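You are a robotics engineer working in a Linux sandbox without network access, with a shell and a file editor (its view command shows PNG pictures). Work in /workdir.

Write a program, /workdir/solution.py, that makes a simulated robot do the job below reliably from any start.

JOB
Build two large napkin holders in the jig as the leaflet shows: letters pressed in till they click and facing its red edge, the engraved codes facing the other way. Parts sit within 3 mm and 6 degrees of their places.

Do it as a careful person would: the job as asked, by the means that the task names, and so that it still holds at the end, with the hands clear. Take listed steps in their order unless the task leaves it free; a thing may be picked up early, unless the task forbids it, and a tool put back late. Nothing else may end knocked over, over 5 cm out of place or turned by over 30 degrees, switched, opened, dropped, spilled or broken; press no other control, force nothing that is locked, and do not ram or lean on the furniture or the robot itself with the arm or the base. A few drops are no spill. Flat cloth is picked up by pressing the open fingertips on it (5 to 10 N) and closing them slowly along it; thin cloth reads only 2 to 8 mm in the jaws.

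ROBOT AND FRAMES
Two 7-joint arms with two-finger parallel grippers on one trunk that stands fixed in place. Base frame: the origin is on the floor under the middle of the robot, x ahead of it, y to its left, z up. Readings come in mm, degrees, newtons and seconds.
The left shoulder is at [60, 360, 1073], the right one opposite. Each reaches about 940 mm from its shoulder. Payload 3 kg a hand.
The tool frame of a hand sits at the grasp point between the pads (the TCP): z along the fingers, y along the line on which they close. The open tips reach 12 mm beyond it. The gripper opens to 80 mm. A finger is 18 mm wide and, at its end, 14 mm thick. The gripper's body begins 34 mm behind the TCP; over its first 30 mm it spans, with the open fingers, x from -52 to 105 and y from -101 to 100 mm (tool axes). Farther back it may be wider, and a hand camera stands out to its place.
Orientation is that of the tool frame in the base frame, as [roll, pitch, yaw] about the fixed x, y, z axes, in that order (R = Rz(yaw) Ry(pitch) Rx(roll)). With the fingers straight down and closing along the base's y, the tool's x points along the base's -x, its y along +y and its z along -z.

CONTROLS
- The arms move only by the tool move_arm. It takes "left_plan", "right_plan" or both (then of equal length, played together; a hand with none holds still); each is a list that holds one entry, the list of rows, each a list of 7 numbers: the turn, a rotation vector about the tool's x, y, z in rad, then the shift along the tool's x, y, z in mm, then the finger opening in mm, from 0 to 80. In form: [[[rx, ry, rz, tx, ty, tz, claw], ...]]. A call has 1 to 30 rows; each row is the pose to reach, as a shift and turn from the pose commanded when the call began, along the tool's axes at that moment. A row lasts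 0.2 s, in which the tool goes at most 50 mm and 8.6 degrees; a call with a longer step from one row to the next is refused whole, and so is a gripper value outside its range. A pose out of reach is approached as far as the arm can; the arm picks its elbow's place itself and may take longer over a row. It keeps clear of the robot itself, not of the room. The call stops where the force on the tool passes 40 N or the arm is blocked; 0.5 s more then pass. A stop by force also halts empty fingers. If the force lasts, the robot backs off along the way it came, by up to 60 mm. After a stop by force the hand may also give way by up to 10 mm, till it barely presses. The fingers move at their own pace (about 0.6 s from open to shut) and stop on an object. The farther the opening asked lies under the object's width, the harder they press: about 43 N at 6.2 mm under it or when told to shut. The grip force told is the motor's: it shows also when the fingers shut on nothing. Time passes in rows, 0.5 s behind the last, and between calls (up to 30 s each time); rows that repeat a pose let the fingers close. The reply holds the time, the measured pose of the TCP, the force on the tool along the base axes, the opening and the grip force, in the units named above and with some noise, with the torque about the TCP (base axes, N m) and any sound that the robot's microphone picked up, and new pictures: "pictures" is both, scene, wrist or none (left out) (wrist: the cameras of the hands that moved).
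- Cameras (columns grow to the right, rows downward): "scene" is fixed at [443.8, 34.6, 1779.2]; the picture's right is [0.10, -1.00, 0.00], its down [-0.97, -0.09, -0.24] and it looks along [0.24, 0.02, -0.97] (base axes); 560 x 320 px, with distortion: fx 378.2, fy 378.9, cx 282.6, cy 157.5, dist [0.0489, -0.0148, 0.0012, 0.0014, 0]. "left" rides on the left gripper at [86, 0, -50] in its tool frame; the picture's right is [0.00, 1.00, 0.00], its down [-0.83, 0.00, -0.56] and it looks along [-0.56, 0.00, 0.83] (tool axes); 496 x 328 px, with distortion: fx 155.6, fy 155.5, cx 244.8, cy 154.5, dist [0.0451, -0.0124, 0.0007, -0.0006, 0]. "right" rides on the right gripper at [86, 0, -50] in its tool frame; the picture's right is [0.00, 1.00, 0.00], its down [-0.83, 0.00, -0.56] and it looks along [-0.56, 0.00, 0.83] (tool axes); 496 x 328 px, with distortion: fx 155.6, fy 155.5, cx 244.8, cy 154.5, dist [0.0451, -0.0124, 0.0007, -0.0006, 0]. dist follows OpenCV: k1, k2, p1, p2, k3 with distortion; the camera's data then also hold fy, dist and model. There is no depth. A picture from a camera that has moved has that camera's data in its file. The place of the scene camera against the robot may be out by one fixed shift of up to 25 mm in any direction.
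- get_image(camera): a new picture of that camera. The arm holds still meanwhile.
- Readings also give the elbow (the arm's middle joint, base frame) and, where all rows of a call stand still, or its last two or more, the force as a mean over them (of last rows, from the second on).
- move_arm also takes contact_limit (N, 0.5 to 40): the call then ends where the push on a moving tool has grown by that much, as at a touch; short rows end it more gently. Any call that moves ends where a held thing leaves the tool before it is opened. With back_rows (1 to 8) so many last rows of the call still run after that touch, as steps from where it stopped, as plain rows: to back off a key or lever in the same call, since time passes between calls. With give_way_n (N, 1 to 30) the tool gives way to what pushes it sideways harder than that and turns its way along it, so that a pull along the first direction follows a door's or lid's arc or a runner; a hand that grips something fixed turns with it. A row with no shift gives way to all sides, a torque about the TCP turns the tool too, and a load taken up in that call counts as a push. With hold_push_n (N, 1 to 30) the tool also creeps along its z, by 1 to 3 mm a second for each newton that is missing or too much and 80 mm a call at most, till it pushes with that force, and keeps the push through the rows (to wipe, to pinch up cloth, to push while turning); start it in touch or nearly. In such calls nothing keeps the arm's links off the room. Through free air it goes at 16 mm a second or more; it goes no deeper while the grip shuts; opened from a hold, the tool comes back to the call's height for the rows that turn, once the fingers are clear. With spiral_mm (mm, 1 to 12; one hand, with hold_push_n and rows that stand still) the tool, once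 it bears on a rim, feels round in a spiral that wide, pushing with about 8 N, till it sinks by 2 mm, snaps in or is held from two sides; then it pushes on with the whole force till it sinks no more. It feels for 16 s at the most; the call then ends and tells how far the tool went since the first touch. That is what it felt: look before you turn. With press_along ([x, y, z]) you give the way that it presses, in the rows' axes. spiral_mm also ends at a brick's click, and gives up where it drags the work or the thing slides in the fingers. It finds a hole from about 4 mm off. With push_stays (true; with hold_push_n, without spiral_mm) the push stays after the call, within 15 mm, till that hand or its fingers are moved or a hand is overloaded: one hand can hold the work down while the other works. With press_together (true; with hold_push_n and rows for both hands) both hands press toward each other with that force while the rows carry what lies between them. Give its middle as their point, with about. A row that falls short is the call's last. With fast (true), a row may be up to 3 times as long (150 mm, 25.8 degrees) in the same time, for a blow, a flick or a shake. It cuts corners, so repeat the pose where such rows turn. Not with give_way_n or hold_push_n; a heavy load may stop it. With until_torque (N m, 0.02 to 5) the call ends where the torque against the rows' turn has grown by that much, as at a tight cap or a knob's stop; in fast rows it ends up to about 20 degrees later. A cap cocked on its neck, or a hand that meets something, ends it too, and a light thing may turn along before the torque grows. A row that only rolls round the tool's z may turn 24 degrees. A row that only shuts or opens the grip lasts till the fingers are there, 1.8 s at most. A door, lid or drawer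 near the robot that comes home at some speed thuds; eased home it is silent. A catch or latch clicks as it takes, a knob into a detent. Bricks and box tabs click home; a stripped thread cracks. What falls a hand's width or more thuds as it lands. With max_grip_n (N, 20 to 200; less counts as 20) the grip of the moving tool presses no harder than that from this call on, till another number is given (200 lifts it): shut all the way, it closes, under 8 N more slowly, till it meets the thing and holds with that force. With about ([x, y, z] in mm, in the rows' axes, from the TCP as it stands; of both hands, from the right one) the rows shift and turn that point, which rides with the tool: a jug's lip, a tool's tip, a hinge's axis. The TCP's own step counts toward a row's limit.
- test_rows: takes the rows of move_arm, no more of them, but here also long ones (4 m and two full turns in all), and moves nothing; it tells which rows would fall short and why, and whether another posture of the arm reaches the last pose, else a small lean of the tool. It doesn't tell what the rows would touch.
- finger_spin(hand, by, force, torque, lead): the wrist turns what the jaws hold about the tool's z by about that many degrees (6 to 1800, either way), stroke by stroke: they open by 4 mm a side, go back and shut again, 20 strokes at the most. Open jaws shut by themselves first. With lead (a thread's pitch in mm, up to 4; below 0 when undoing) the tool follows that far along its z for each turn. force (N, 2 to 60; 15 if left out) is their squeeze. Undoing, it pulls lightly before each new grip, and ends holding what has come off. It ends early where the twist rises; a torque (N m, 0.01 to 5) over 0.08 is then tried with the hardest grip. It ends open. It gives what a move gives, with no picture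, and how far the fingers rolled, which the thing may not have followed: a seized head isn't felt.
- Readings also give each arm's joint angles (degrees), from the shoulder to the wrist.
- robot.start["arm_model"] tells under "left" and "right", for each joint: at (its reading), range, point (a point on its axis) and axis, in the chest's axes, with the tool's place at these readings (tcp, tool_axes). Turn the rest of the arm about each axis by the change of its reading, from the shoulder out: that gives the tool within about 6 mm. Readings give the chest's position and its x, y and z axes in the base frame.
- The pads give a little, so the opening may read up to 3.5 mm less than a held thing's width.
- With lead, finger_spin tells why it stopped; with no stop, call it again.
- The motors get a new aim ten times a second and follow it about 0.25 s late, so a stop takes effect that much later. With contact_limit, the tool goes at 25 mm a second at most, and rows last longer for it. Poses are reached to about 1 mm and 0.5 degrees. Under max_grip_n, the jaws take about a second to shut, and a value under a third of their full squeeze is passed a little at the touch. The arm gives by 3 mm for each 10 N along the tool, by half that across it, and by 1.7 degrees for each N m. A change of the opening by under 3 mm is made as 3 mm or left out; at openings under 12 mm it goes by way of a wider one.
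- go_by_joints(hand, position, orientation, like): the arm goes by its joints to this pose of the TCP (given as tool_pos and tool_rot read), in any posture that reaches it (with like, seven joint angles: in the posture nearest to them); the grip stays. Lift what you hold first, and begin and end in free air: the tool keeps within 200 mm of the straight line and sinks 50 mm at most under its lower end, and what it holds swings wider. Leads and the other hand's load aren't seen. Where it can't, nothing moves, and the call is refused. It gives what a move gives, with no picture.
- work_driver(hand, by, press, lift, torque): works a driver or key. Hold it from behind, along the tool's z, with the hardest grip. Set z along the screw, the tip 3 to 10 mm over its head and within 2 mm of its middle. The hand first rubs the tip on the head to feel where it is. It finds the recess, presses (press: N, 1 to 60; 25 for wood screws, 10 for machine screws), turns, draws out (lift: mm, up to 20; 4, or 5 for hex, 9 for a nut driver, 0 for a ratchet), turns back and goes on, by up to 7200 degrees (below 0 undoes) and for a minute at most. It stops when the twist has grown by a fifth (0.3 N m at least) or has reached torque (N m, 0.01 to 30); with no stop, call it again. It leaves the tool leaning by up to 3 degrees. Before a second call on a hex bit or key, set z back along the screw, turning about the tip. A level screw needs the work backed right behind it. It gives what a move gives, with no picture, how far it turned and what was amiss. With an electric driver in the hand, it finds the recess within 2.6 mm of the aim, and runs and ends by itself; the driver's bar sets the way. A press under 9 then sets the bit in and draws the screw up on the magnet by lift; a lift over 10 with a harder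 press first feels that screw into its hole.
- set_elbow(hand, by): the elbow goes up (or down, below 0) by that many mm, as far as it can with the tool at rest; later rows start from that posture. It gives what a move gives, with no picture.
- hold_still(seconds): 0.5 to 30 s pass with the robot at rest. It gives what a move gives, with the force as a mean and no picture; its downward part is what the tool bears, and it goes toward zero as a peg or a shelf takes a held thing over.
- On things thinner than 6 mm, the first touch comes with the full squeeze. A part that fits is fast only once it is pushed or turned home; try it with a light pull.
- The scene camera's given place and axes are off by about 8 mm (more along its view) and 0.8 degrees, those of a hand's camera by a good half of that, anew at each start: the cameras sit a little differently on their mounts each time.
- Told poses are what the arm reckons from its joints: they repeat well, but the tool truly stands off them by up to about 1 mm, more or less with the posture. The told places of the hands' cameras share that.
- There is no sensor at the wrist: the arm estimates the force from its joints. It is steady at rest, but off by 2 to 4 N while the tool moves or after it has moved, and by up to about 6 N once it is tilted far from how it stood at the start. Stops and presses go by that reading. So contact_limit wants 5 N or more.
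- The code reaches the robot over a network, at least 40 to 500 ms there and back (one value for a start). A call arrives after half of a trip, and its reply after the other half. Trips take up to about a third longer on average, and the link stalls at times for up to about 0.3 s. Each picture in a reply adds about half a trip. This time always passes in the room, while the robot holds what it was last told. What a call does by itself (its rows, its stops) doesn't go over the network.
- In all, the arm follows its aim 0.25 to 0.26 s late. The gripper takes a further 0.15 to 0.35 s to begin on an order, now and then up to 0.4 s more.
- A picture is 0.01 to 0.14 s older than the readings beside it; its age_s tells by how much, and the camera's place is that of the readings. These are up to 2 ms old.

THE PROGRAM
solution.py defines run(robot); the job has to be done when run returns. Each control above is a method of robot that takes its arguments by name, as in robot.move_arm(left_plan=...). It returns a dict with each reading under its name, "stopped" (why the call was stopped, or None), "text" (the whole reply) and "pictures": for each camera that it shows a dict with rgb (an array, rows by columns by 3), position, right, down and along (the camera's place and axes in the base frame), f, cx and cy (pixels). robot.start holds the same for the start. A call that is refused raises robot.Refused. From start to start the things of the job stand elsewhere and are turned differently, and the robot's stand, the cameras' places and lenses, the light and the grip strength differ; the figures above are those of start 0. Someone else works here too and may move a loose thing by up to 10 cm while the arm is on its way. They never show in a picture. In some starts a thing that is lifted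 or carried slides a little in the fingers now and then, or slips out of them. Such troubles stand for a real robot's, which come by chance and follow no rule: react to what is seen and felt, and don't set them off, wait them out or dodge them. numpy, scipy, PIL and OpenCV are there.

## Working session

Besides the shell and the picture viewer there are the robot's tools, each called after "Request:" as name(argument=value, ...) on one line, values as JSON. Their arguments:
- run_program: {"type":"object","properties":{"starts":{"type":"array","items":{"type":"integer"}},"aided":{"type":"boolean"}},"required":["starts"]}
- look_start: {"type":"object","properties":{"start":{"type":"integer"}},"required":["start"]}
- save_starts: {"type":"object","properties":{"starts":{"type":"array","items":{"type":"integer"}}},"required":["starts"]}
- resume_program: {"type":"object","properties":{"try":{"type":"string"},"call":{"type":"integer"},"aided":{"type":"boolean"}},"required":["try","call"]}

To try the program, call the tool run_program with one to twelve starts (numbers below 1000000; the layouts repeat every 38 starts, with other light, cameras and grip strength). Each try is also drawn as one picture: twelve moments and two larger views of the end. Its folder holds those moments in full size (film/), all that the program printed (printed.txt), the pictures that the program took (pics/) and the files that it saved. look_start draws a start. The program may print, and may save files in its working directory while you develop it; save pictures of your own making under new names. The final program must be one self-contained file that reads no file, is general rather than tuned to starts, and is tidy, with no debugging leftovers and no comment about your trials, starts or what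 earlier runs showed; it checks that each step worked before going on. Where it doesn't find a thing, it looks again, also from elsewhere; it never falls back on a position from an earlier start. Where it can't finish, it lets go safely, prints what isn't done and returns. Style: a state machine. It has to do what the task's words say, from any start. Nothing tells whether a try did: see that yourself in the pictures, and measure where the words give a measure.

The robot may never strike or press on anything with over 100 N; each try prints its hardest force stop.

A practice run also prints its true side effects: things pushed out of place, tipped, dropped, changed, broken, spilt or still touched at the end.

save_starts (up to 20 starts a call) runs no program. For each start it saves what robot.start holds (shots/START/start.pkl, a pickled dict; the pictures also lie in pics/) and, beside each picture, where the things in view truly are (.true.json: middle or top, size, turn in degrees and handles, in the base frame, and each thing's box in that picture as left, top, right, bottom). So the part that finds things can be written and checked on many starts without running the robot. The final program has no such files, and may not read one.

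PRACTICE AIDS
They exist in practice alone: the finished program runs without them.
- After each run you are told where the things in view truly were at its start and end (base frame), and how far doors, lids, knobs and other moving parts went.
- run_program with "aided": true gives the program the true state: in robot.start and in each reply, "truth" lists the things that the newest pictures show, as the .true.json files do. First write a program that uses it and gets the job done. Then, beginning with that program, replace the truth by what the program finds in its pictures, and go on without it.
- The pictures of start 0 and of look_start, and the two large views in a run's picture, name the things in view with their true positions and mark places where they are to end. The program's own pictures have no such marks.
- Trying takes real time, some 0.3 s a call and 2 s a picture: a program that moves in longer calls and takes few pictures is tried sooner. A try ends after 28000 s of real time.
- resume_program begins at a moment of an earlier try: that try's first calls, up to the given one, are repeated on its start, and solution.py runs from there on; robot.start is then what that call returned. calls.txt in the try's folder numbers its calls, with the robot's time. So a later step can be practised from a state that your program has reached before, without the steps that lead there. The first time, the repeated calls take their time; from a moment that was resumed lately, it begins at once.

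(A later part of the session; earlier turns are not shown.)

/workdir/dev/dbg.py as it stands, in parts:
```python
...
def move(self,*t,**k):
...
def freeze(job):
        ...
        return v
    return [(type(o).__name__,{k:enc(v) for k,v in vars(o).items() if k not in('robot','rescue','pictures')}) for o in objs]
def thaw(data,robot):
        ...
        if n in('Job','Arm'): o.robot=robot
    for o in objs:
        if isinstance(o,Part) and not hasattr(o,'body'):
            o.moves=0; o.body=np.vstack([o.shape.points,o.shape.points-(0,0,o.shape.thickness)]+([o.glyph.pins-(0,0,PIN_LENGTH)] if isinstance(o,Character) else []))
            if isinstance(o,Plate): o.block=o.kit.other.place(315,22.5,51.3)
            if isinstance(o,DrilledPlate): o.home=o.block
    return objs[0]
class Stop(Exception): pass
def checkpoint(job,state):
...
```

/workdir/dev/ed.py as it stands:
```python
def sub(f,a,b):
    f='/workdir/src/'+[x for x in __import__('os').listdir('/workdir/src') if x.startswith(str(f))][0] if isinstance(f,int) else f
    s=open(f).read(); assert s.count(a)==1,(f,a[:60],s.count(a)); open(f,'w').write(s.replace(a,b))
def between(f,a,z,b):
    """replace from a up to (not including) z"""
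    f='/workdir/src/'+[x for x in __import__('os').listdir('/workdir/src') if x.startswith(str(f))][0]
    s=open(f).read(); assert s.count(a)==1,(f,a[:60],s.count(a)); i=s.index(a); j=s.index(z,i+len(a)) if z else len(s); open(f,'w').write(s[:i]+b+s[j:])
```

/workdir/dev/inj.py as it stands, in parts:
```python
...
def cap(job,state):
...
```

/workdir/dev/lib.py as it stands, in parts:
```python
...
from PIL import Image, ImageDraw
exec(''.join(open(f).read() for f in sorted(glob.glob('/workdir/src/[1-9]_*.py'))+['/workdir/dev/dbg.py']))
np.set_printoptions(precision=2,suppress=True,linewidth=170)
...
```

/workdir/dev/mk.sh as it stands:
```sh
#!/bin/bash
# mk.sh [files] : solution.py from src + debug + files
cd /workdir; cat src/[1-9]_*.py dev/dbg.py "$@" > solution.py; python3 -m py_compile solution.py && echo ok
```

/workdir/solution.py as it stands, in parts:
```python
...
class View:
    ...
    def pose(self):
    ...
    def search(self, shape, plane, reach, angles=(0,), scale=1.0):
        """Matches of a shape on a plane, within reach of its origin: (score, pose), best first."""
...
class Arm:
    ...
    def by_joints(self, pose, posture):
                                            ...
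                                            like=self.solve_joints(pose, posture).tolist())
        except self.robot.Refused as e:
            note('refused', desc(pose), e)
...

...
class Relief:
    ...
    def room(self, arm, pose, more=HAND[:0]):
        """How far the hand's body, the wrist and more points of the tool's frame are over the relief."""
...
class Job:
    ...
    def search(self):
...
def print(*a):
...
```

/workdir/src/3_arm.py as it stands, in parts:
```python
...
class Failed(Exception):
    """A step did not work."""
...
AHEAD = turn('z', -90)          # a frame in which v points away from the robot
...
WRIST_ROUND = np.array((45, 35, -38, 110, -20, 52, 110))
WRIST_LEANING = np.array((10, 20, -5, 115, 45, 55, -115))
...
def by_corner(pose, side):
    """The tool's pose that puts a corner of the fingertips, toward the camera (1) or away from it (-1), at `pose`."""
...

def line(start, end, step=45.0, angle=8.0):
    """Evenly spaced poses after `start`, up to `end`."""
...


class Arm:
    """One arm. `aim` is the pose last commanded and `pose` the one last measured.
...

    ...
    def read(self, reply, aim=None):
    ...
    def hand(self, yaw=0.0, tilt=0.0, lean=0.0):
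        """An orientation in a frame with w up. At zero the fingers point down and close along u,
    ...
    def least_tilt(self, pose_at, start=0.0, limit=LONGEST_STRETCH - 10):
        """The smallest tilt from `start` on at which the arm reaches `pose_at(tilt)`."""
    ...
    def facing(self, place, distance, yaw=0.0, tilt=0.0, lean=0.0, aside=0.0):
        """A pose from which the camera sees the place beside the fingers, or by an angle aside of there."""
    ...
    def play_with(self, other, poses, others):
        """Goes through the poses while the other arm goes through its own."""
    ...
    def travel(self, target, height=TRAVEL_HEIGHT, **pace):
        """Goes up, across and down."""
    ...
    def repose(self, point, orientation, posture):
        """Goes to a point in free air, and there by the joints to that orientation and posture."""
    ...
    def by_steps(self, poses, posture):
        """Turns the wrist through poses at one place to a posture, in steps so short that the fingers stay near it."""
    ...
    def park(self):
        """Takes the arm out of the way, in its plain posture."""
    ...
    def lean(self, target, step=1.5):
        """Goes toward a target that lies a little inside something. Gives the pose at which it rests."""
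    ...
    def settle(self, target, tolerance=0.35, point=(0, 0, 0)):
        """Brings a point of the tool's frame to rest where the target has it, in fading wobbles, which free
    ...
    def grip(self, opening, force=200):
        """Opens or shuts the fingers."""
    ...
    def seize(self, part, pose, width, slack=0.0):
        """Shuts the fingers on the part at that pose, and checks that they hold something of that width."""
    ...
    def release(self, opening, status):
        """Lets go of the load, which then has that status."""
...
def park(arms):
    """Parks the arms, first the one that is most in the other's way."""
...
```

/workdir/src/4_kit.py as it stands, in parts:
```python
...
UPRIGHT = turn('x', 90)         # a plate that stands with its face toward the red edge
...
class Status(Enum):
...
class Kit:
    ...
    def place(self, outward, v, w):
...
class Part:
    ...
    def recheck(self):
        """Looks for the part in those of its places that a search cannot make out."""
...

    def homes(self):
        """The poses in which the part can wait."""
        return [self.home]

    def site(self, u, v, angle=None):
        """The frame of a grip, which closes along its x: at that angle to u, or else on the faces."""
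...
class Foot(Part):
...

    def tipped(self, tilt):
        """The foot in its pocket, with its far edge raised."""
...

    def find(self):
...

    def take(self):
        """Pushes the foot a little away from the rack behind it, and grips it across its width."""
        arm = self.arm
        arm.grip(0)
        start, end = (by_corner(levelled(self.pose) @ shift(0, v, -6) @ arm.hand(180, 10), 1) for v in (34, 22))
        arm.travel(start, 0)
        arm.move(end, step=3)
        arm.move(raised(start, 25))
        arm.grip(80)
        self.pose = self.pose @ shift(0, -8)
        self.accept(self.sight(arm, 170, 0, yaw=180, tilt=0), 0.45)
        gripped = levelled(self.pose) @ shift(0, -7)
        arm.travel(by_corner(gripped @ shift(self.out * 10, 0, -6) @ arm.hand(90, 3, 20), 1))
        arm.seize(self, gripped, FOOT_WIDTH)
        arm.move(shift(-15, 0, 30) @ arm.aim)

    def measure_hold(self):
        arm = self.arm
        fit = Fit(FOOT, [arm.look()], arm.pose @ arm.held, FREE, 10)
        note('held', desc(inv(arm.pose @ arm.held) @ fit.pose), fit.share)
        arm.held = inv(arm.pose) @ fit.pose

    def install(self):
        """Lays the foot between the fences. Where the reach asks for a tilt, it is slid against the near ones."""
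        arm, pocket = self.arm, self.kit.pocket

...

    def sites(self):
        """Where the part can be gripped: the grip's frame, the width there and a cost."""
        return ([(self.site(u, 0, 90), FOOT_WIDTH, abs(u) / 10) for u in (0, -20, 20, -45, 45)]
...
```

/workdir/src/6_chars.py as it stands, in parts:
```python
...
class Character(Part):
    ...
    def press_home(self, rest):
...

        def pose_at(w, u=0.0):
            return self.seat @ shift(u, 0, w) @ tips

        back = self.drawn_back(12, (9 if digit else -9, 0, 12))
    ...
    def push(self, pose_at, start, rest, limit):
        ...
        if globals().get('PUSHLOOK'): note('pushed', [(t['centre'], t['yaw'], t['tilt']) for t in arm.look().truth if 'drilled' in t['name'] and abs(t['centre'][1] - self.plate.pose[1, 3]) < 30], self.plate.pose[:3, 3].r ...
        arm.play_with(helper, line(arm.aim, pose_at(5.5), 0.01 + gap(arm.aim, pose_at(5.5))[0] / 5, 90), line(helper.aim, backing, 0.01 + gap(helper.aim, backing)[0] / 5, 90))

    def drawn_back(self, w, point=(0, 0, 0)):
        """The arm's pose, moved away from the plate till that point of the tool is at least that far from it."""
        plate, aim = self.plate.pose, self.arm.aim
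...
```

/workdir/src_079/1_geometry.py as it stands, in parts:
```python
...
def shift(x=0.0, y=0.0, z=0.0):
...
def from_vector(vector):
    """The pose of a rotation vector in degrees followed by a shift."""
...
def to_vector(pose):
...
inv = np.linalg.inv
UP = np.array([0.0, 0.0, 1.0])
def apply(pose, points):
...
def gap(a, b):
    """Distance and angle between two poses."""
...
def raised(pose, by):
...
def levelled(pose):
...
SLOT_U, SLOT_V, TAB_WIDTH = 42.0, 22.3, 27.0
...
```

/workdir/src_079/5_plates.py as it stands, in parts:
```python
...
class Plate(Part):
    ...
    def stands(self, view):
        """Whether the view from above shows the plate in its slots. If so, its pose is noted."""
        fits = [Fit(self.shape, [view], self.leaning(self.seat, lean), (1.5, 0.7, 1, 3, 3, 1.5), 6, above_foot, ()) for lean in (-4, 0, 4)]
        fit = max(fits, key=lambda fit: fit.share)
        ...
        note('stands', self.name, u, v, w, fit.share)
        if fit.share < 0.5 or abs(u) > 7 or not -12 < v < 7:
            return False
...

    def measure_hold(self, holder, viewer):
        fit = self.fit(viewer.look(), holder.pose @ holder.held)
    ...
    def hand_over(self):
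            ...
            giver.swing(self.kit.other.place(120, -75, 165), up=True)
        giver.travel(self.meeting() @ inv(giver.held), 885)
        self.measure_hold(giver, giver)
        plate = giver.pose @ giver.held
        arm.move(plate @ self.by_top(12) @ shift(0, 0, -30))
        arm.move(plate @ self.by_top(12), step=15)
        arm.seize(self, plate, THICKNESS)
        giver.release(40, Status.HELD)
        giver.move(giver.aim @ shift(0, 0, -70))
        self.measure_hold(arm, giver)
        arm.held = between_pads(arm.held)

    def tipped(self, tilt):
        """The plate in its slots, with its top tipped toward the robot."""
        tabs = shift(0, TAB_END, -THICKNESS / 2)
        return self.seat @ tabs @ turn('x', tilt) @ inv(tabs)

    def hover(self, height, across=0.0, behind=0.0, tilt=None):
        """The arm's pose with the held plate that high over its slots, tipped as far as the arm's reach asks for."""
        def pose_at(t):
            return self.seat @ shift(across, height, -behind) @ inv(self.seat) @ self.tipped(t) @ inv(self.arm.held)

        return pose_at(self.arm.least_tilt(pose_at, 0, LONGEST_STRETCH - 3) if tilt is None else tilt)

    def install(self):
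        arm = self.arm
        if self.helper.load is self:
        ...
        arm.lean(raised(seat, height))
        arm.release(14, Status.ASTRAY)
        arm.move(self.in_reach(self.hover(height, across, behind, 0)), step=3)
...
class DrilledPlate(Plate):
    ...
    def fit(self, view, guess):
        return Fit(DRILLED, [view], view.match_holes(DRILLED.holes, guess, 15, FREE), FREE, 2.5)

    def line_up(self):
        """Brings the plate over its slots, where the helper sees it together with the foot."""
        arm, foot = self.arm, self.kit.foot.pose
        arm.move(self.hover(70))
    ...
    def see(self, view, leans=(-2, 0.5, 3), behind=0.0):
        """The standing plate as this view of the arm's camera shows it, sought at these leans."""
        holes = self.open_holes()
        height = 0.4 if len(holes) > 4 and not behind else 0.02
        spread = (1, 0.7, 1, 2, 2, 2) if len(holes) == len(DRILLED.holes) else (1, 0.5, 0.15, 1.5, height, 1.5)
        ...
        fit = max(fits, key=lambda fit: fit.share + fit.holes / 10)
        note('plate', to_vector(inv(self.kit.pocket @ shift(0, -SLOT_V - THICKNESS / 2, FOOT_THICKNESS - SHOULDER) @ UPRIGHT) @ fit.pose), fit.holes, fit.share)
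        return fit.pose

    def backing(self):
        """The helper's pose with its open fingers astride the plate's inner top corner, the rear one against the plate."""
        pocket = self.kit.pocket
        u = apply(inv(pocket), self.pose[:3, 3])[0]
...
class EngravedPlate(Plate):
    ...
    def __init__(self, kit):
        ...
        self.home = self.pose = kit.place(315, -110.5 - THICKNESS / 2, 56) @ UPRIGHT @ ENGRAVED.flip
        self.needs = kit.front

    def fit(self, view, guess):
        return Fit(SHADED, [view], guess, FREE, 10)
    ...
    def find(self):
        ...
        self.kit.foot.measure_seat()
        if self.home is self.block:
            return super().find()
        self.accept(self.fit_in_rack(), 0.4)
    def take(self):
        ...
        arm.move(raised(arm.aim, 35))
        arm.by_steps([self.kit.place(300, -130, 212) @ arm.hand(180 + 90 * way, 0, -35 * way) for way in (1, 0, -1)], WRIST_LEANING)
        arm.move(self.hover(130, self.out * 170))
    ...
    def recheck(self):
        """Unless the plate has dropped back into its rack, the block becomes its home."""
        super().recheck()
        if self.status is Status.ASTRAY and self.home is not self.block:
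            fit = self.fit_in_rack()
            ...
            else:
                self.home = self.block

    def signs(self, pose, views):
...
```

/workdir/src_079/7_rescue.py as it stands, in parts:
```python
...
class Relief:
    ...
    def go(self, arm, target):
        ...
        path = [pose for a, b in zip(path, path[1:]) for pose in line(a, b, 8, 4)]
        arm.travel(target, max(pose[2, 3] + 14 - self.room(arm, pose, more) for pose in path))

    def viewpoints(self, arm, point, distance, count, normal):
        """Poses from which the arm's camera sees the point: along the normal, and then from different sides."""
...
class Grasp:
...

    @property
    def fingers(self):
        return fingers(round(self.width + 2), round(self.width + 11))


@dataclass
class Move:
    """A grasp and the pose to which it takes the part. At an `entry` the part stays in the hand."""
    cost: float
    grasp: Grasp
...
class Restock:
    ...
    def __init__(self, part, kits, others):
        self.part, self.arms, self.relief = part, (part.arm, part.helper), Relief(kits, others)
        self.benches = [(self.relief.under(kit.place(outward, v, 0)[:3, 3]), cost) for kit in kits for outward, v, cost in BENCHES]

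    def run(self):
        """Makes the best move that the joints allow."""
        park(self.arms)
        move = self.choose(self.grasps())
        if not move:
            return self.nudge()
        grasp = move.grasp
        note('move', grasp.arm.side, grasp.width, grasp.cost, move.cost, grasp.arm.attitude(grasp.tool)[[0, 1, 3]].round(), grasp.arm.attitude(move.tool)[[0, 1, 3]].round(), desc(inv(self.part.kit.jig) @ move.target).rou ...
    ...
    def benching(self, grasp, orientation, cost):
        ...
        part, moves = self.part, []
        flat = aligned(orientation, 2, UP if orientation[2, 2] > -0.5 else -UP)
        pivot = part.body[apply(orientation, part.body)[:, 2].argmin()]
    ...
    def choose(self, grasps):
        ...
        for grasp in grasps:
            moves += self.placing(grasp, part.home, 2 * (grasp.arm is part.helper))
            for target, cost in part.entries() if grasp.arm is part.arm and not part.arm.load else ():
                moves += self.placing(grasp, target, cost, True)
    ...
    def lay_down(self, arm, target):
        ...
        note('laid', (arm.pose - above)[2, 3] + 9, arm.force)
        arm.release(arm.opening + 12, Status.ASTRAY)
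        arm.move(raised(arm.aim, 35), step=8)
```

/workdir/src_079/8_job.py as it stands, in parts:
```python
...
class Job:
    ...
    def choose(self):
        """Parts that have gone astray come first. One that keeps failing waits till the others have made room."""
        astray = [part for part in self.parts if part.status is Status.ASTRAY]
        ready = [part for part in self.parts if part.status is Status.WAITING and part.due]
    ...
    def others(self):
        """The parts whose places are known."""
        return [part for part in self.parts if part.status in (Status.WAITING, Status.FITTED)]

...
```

```bash
cd /workdir; cat > /tmp/e1.py <<'EOF'
exec(open('/workdir/dev/ed.py').read())
# --- arm
between(3,'def line(start, end','class Arm:','''def spaced(start, end, count):
    """Evenly spaced poses after `start`, up to `end`."""
    vector = to_vector(inv(start) @ end)
    return [start @ from_vector(vector * k / count) for k in range(1, count + 1)]


def line(start, end, step=45.0, angle=8.0):
    distance, degrees = gap(start, end)
    return spaced(start, end, max(1, int(np.ceil(max(distance / step, degrees / angle)))))


''')
# --- chars
sub(6,'''        def pose_at(w, u=0.0):
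            return self.seat @ shift(u, 0, w) @ tips
''','''        def pose_at(w, way=0):
            return self.seat @ shift(2.5 * way, way, w) @ tips
''')
between(6,"        arm.play_with(helper, line(arm.aim, pose_at(5.5)","\n    def drawn_back","        arm.play_with(helper, spaced(arm.aim, pose_at(5.5), 5), spaced(helper.aim, backing, 5))\n")
# --- kit
sub(4,'''    @property
    def upside(self):
        """From the face's frame to that of the side which lies up at its home, and back."""
        return self.shape.flip if self.home[2, 2] < -0.5 else np.eye(4)
''','''    @property
    def face_down(self):
        return self.home[2, 2] < -0.5

    @property
    def upside(self):
        """From the face's frame to that of the side which lies up at its home, and back."""
        return self.shape.flip if self.face_down else np.eye(4)
''')
# --- plates
sub(5,'''        fits = [Fit(self.shape, [view], self.leaning(self.seat, lean), (1.5''','''        view = view.balanced()
        fits = [Fit(self.shape, [view], self.leaning(self.seat, lean), (1.5''')
sub(5,'abs(u) > 7 or not -12 < v < 7','abs(u) > 8 or not -10 < v < 11')
sub(5,'arm.release(14, Status.ASTRAY)','arm.release(14, Status.LOST)')
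sub(5,'''        holes = self.open_holes()
        height''','''        view, holes = view.balanced(), self.open_holes()
        height''')
sub(5,'''fit.holes, fit.share)
        return fit.pose
''','''fit.holes, fit.share)
        if fit.share < 0.3:
            self.status = Status.LOST
            raise Failed('the plate is not seen in its slots')
        return fit.pose
''')
between(5,'''    def take(self):
        giver, plate''','''    def measure_hold(self, holder''','''    def take(self):
        giver, upper = self.helper, levelled(self.pose @ self.upside)
        tab = apply(self.upside, (-self.out * SLOT_U, 0, 0))[0]

        def pose_at(tilt, clear=-0.8):
            return by_corner(upper @ shift(tab, SHOULDER - clear, -9) @ giver.hand(0, tilt), 1)

        tilt = giver.least_tilt(pose_at)
        self.arm.grip(30)
        if not self.face_down:
            self.arm.travel(self.meeting() @ self.by_top(12) @ shift(0, 0, -110))
        giver.grip(TAB_WIDTH + 11)
        giver.travel(pose_at(tilt, 7), 880)
        giver.settle(pose_at(tilt, 4), 0.6)
        giver.lean(pose_at(tilt))
        giver.seize(self, upper @ self.upside, TAB_WIDTH)
        giver.move(raised(giver.aim, 20))

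    def meeting(self):
        """The plate's pose as it changes hands. One that lay face down then faces away from the robot."""
        if self.face_down:
            return shift(600, 0, self.kit.jig[2, 3] + 145) @ AHEAD @ UPRIGHT @ self.shape.flip
        return self.kit.place(45, -55, 145) @ UPRIGHT

''')
between(5,'''        giver.travel(self.meeting() @ inv(giver.held), 885)''','''    def tipped(self, tilt)''','''        giver.travel(self.meeting() @ inv(giver.held), 885)
        if self.face_down:
            ready = self.meeting() @ self.by_top(12) @ shift(0, 0, -110)
            arm.repose((600, arm.sign * 200, 1060), ready, WRIST_ROUND)
            arm.move(ready)
        self.measure_hold(giver, giver)
        plate = giver.pose @ giver.held
        arm.move(plate @ self.by_top(12) @ shift(0, 0, -30))
        arm.move(plate @ self.by_top(12), step=15)
        arm.seize(self, plate, THICKNESS)
        giver.release(40, Status.HELD)
        giver.move(giver.aim @ shift(0, 0, -70))
        self.measure_hold(arm, giver)
        arm.held = between_pads(arm.held)
        if self.face_down:
            giver.move(shift(-30, giver.sign * 160) @ giver.aim)
            self.turn_round(250)

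    def turn_round(self, height):
        """Turns the face of the held plate toward the robot, at that height over the rack."""
        arm = self.arm
        arm.by_steps([self.kit.place(300, -130, height) @ arm.hand(180 + 90 * way, 0, -35 * way) for way in (1, 0, -1)], WRIST_LEANING)
        arm.move(self.hover(height - 82, self.out * 170))

''')
sub(5,'''    def sites(self):
        return ([(self.site(u, TAB_END''','''    def homes(self):
        return [self.block, self.block @ self.shape.flip]

    def sites(self):
        return ([(self.site(u, TAB_END''')
sub(5,'''        return Fit(DRILLED, [view], view.match_holes(DRILLED.holes, guess, 15, FREE), FREE, 2.5)
''','''        near = shift(0, 0, -THICKNESS * (view.facing(DRILLED, guess) < 0))
        return Fit(DRILLED, [view], view.match_holes(DRILLED.holes, guess @ near, 15, FREE) @ inv(near), FREE, 2.5)
''')
sub(5,'''        self.needs = kit.front

    def fit(''','''        self.needs, self.racked = kit.front, True

    def homes(self):
        return [self.home] if self.racked else super().homes()

    def fit(''')
sub(5,'''        if self.home is self.block:
            return super().find()''','''        if not self.racked:
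            return super().find()''')
sub(5,'''        if self.home is self.block:
            return super().take()''','''        if not self.racked:
            return super().take()''')
between(5,'''        arm.by_steps([self.kit.place(300, -130, 212)''','''
    def line_up(self):
        """Shows''','''        self.turn_round(212)
''')
sub(5,'if self.status is Status.ASTRAY and self.home is not self.block:','if self.status is Status.LOST and self.racked:')
sub(5,'''            else:
                self.home = self.block''','''            else:
                self.racked = False''')
sub(5,'''Unless the plate has dropped back into its rack, the block becomes its home.''','''Unless the plate has dropped back into its rack, it has to wait on the block from now on.''')
# --- rescue
sub(7,'arm.release(arm.opening + 12, Status.ASTRAY)','arm.release(arm.opening + 12, Status.LOST)')
sub(7,'''            moves += self.placing(grasp, part.home, 2 * (grasp.arm is part.helper))
''','''            for home in part.homes():
                moves += self.placing(grasp, home, 2 * (grasp.arm is part.helper) + 10 * (home[2, 2] < 0))
''')
sub(7,'UP if orientation[2, 2] > -0.5 else -UP','UP if orientation[2, 2] > -0.17 else -UP')
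sub(7,'''        self.benches = [(self.relief.under(kit.place(outward, v, 0)[:3, 3]), cost) for kit in kits for outward, v, cost in BENCHES]
''','''        benches = [(self.relief.under(kit.place(outward, v, 0)[:3, 3]), cost) for kit in kits for outward, v, cost in BENCHES]
        self.benches = [(bench, cost) for bench, cost in benches if all(
            np.linalg.norm((apply(other.pose, other.body) - bench)[:, :2], axis=1).min() > part.shape.half.min() + 5 for other in others)]
''')
sub(7,'''for pose in path))

    def viewpoints''','''for pose in path), **({'step': 20, 'angle': 5} if arm.load else {}))

    def viewpoints''')
# --- job
sub(8,'astray = [part for part in self.parts if part.status is Status.ASTRAY]','astray = [part for part in self.parts if part.status in (Status.ASTRAY, Status.LOST)]')
sub(8,'''        """The parts whose places are known."""
        return [part for part in self.parts if part.status in (Status.WAITING, Status.FITTED)]''','''        """The other parts, where their places are known."""
        return [part for part in self.parts if part is not self.part and part.status in (Status.WAITING, Status.ASTRAY, Status.FITTED)]''')
sub(8,'''        park(self.arms)
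        part.recheck()
        if part.status is Status.ASTRAY:
''','''        park(self.arms)
        part.status = Status.LOST
        part.recheck()
        if part.status is Status.LOST:
''')
sub('/workdir/dev/dbg.py',"('robot','rescue','pictures')","('robot','rescue','pictures','reply')")
sub('/workdir/dev/dbg.py',"    return objs[0]\n","    for o in objs:\n        if isinstance(o,EngravedPlate) and not hasattr(o,'racked'): o.racked=abs(o.home[2,2])<0.5\n    return objs[0]\n")
EOF
python3 /tmp/e1.py; grep -n "def go" -A10 src/7_rescue.py; cat dev/rs.py; cat dev/sum1.py; which pyflakes flake8; python3 -c "import pyflakes" 
```

```text
95:    def go(self, arm, target):
96-        """Takes the arm up, across and down to the target, no higher than its hand and its load need."""
97-        more = fingers(round(arm.opening), round(arm.opening))
98-        if arm.load:
99-            more = np.vstack([more, apply(arm.held, arm.load.body)])
100-        path = [arm.aim] + arm.sweep(target)
101-        path = [pose for a, b in zip(path, path[1:]) for pose in line(a, b, 8, 4)]
102-        arm.travel(target, max(pose[2, 3] + 14 - self.room(arm, pose, more) for pose in path), **({'step': 20, 'angle': 5} if arm.load else {}))
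103-
104-    def viewpoints(self, arm, point, distance, count, normal):
105-        """Poses from which the arm's camera sees the point: along the normal, and then from different sides."""
import sys,glob,pickle,base64,numpy as np
d=sorted(glob.glob(f'/workdir/runs/{sys.argv[1]}*'))[0]; C=pickle.load(open(d+'/check.pkl','rb'))[sys.argv[2]]
for n,o in C[2]:
    if n=='Arm' and 'model' not in o:
        s=pickle.load(open(f"/workdir/shots/{int(d.split('start')[-1])%38}/start.pkl",'rb')); o['model']=s['arm_model'][o['side']]; o['chest']=np.eye(4); o['chest'][:3,3]=s['chest position']
open('/workdir/dev/s.py','w').write(f'STATE={base64.b64encode(pickle.dumps(C))!r}\nFROM={sys.argv[2]!r}\nTO={(sys.argv[3:] or [None])[0]!r}\n'); print(d.split('/')[-1],C[0])
import sys,glob,re
ALL=len(sys.argv)>2
for d in sorted(glob.glob(f'/workdir/runs/{sys.argv[1]}*')):
    print('##',d[-12:],end=' '); line=''; odd=False; last=''
    def flush():
        if odd or (ALL and '|' in line): print('\n  '+line[:400],end='')
    for l in open(d+'/notes.txt'):
        m=re.match(r'\[(\d+),(-?\d+)\] (.*)',l)
        if not m: continue
        t=m[3]
        if t.startswith('=='):
            n=t.split()[1]; last=t.split()[-1]
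            if n.startswith('SEARCH') and line.startswith('S:'+n.split(':')[1].rstrip('+')+':'): line+=' /'
            elif not n.startswith(('TAKE','INSTALL','RESTOCK','RECOVER')): flush(); line=n.replace('FIND:','').replace('SEARCH','S').rstrip('+')+':'; odd=False
        elif t.startswith('before'): a=t.split(); odd|='|' in line; line+=' |%s(%.1f,%.1f)'%(m[2],float(a[1]),float(a[2]))
        elif t.startswith('hang'): a=t.split(); line+=' %.0fN %.1f'%(float(a[3]),float(a[7]))
        elif t.startswith('push'): line+=' P'+t.split(' w ')[0].split()[-1]+('c' if 'click' in t else '-'); odd|='click' not in t
        elif t.startswith('insert'): line+=' i'; odd|=line.endswith('i i i i')
        elif t.startswith('down'): line+=' d'; odd|=line.endswith('d d d')
        elif t.startswith('MOVE FAILED'): pass
        elif t.startswith('INJECT'): line+=' INJ'
        elif t.startswith('FAILED'): line+=' <%s %s>'%(m[2],t.split()[1][:4]+' '+re.sub(r'^.*?(it |its |the (left|right) (arm|hand|wrist)|there )',r'\1',t).replace('it slipped out of the','slip')[:48]); odd=True
        elif t.strip().startswith('!'): line+=' !'+(re.search(r'at \d+ N',t)[0][3:] if 'its limit' in t else 'reach:'+re.search(r'\(row \d+: (.{0,25})',t)[1] if 'out of reach' in t else 'lost' if 'left the tool' in t else t.strip()[2:40].replace('move_arm heard: ','')); odd=True
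        elif t.startswith(('refused','off')): line+=' '+t[:3]; odd=True
        elif t.startswith('examine'): line+=' X'+t.split()[-2][1:]
        elif t.startswith('lead'): line+=' l'
        elif t.startswith('unreached'): line+=' u'
        elif t.startswith('nudge'): line+=' NUDGE'; odd=True
        elif t.startswith('move'):
            a=t.split(); p=[float(x) for x in re.findall(r'\[([^\]]*)\]',t)[2].split()]; odd|=float(a[4])>6
            line+=' M%s%s%.0f'%(m[2],a[1][0],float(a[4]))+('E' if a[-1]=='True' else '(%.0f,%.0f,%.0f)'%tuple(p[:3]))
        elif t.startswith('laid'): line+=' L%.1f'%float(t.split()[1])
    flush(); print('\n  end',last,'s',open(d+'/printed.txt').read().strip().split('\n')[-1][:150])which: no pyflakes in (/usr/local/sbin:/usr/local/bin:/usr/sbin:/usr/bin:/sbin:/bin)
which: no flake8 in (/usr/local/sbin:/usr/local/bin:/usr/sbin:/usr/bin:/sbin:/bin)
Traceback (most recent call last):
  File "<string>", line 1, in <module>
    import pyflakes
ModuleNotFoundError: No module named 'pyflakes'
```

```bash
cd /workdir; cat > /tmp/e2.py <<'EOF'
exec(open('/workdir/dev/ed.py').read())
sub(7,'''        arm.travel(target, max(pose[2, 3] + 14 - self.room(arm, pose, more) for pose in path), **({'step': 20, 'angle': 5} if arm.load else {}))
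''','''        pace = {'step': 20, 'angle': 5} if arm.load else {}
        arm.travel(target, max(pose[2, 3] + 14 - self.room(arm, pose, more) for pose in path), **pace)
''')
EOF
python3 /tmp/e2.py
cat > dev/nochars.py <<'EOF'
PROB=((0,7),(0.15,6),(0.5,12)); MOSTINJ=2; CAP=2200
def cap2(job,state):
    for p in job.parts:
        if isinstance(p,Character): p.status=Status.FITTED; p.pose=p.rails
    cap(job,state)
HOOK['check']=cap2
EOF
dev/mk.sh dev/inj.py dev/nochars.py
cat > dev/final.py <<'EOF'
"""final.py [out]: the clean program from src"""
import glob,re,sys,ast
s=''.join(open(f).read() for f in sorted(glob.glob('/workdir/src/[1-9]_*.py')))
s='\n'.join(l for l in s.split('\n') if not re.search(r'\bnote\(|# note$',l))
s=s.replace('except self.robot.Refused as e:','except self.robot.Refused:')
ast.parse(s)
open(sys.argv[1] if len(sys.argv)>1 else '/workdir/solution.py','w').write(s)
# unused names
tree=ast.parse(s)
for fn in ast.walk(tree):
    if isinstance(fn,ast.FunctionDef):
        st={n.id for n in ast.walk(fn) if isinstance(n,ast.Name) and isinstance(n.ctx,ast.Store)}; ld={n.id for n in ast.walk(fn) if isinstance(n,ast.Name) and isinstance(n.ctx,ast.Load)}
        un=st-ld-{'_'}
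        if un: print('unused in',fn.name,un)
        ua={a.arg for a in fn.args.args}-ld-{'self','_'}
        if ua: print('unused arg in',fn.name,ua)
names=re.findall(r'^\s*(?:def|class) (\w+)',s,re.M)+re.findall(r'^([A-Z_]+)\b',s,re.M)
for n in set(names):
    if len(re.findall(r'\b'+n+r'\b',s))<2: print('once:',n)
import builtins
defined={n.id for n in ast.walk(tree) if isinstance(n,ast.Name) and isinstance(n.ctx,ast.Store)}|{n.name for n in ast.walk(tree) if isinstance(n,(ast.FunctionDef,ast.ClassDef))}|{a.arg for n in ast.walk(tree) if isinstance(n,ast.arguments) for a in n.args+n.kwonlyargs+[x for x in (n.vararg,n.kwarg) if x]}|{(a.asname or a.name) for n in ast.walk(tree) if isinstance(n,(ast.Import,ast.ImportFrom)) for a in n.names}|set(dir(builtins))|{n.name for n in ast.walk(tree) if isinstance(n,ast.ExceptHandler)}
print('undefined:',{n.id for n in ast.walk(tree) if isinstance(n,ast.Name)}-defined, 'lines',s.count('\n'),'longest',max(map(len,s.split('\n'))))
EOF
python3 dev/final.py /tmp/fin.py
```

```text
ok
unused arg in signs {'pose', 'views'}
once: recover
once: restock
once: inspect
once: survey
once: finish
undefined: set() lines 2291 longest 161
```

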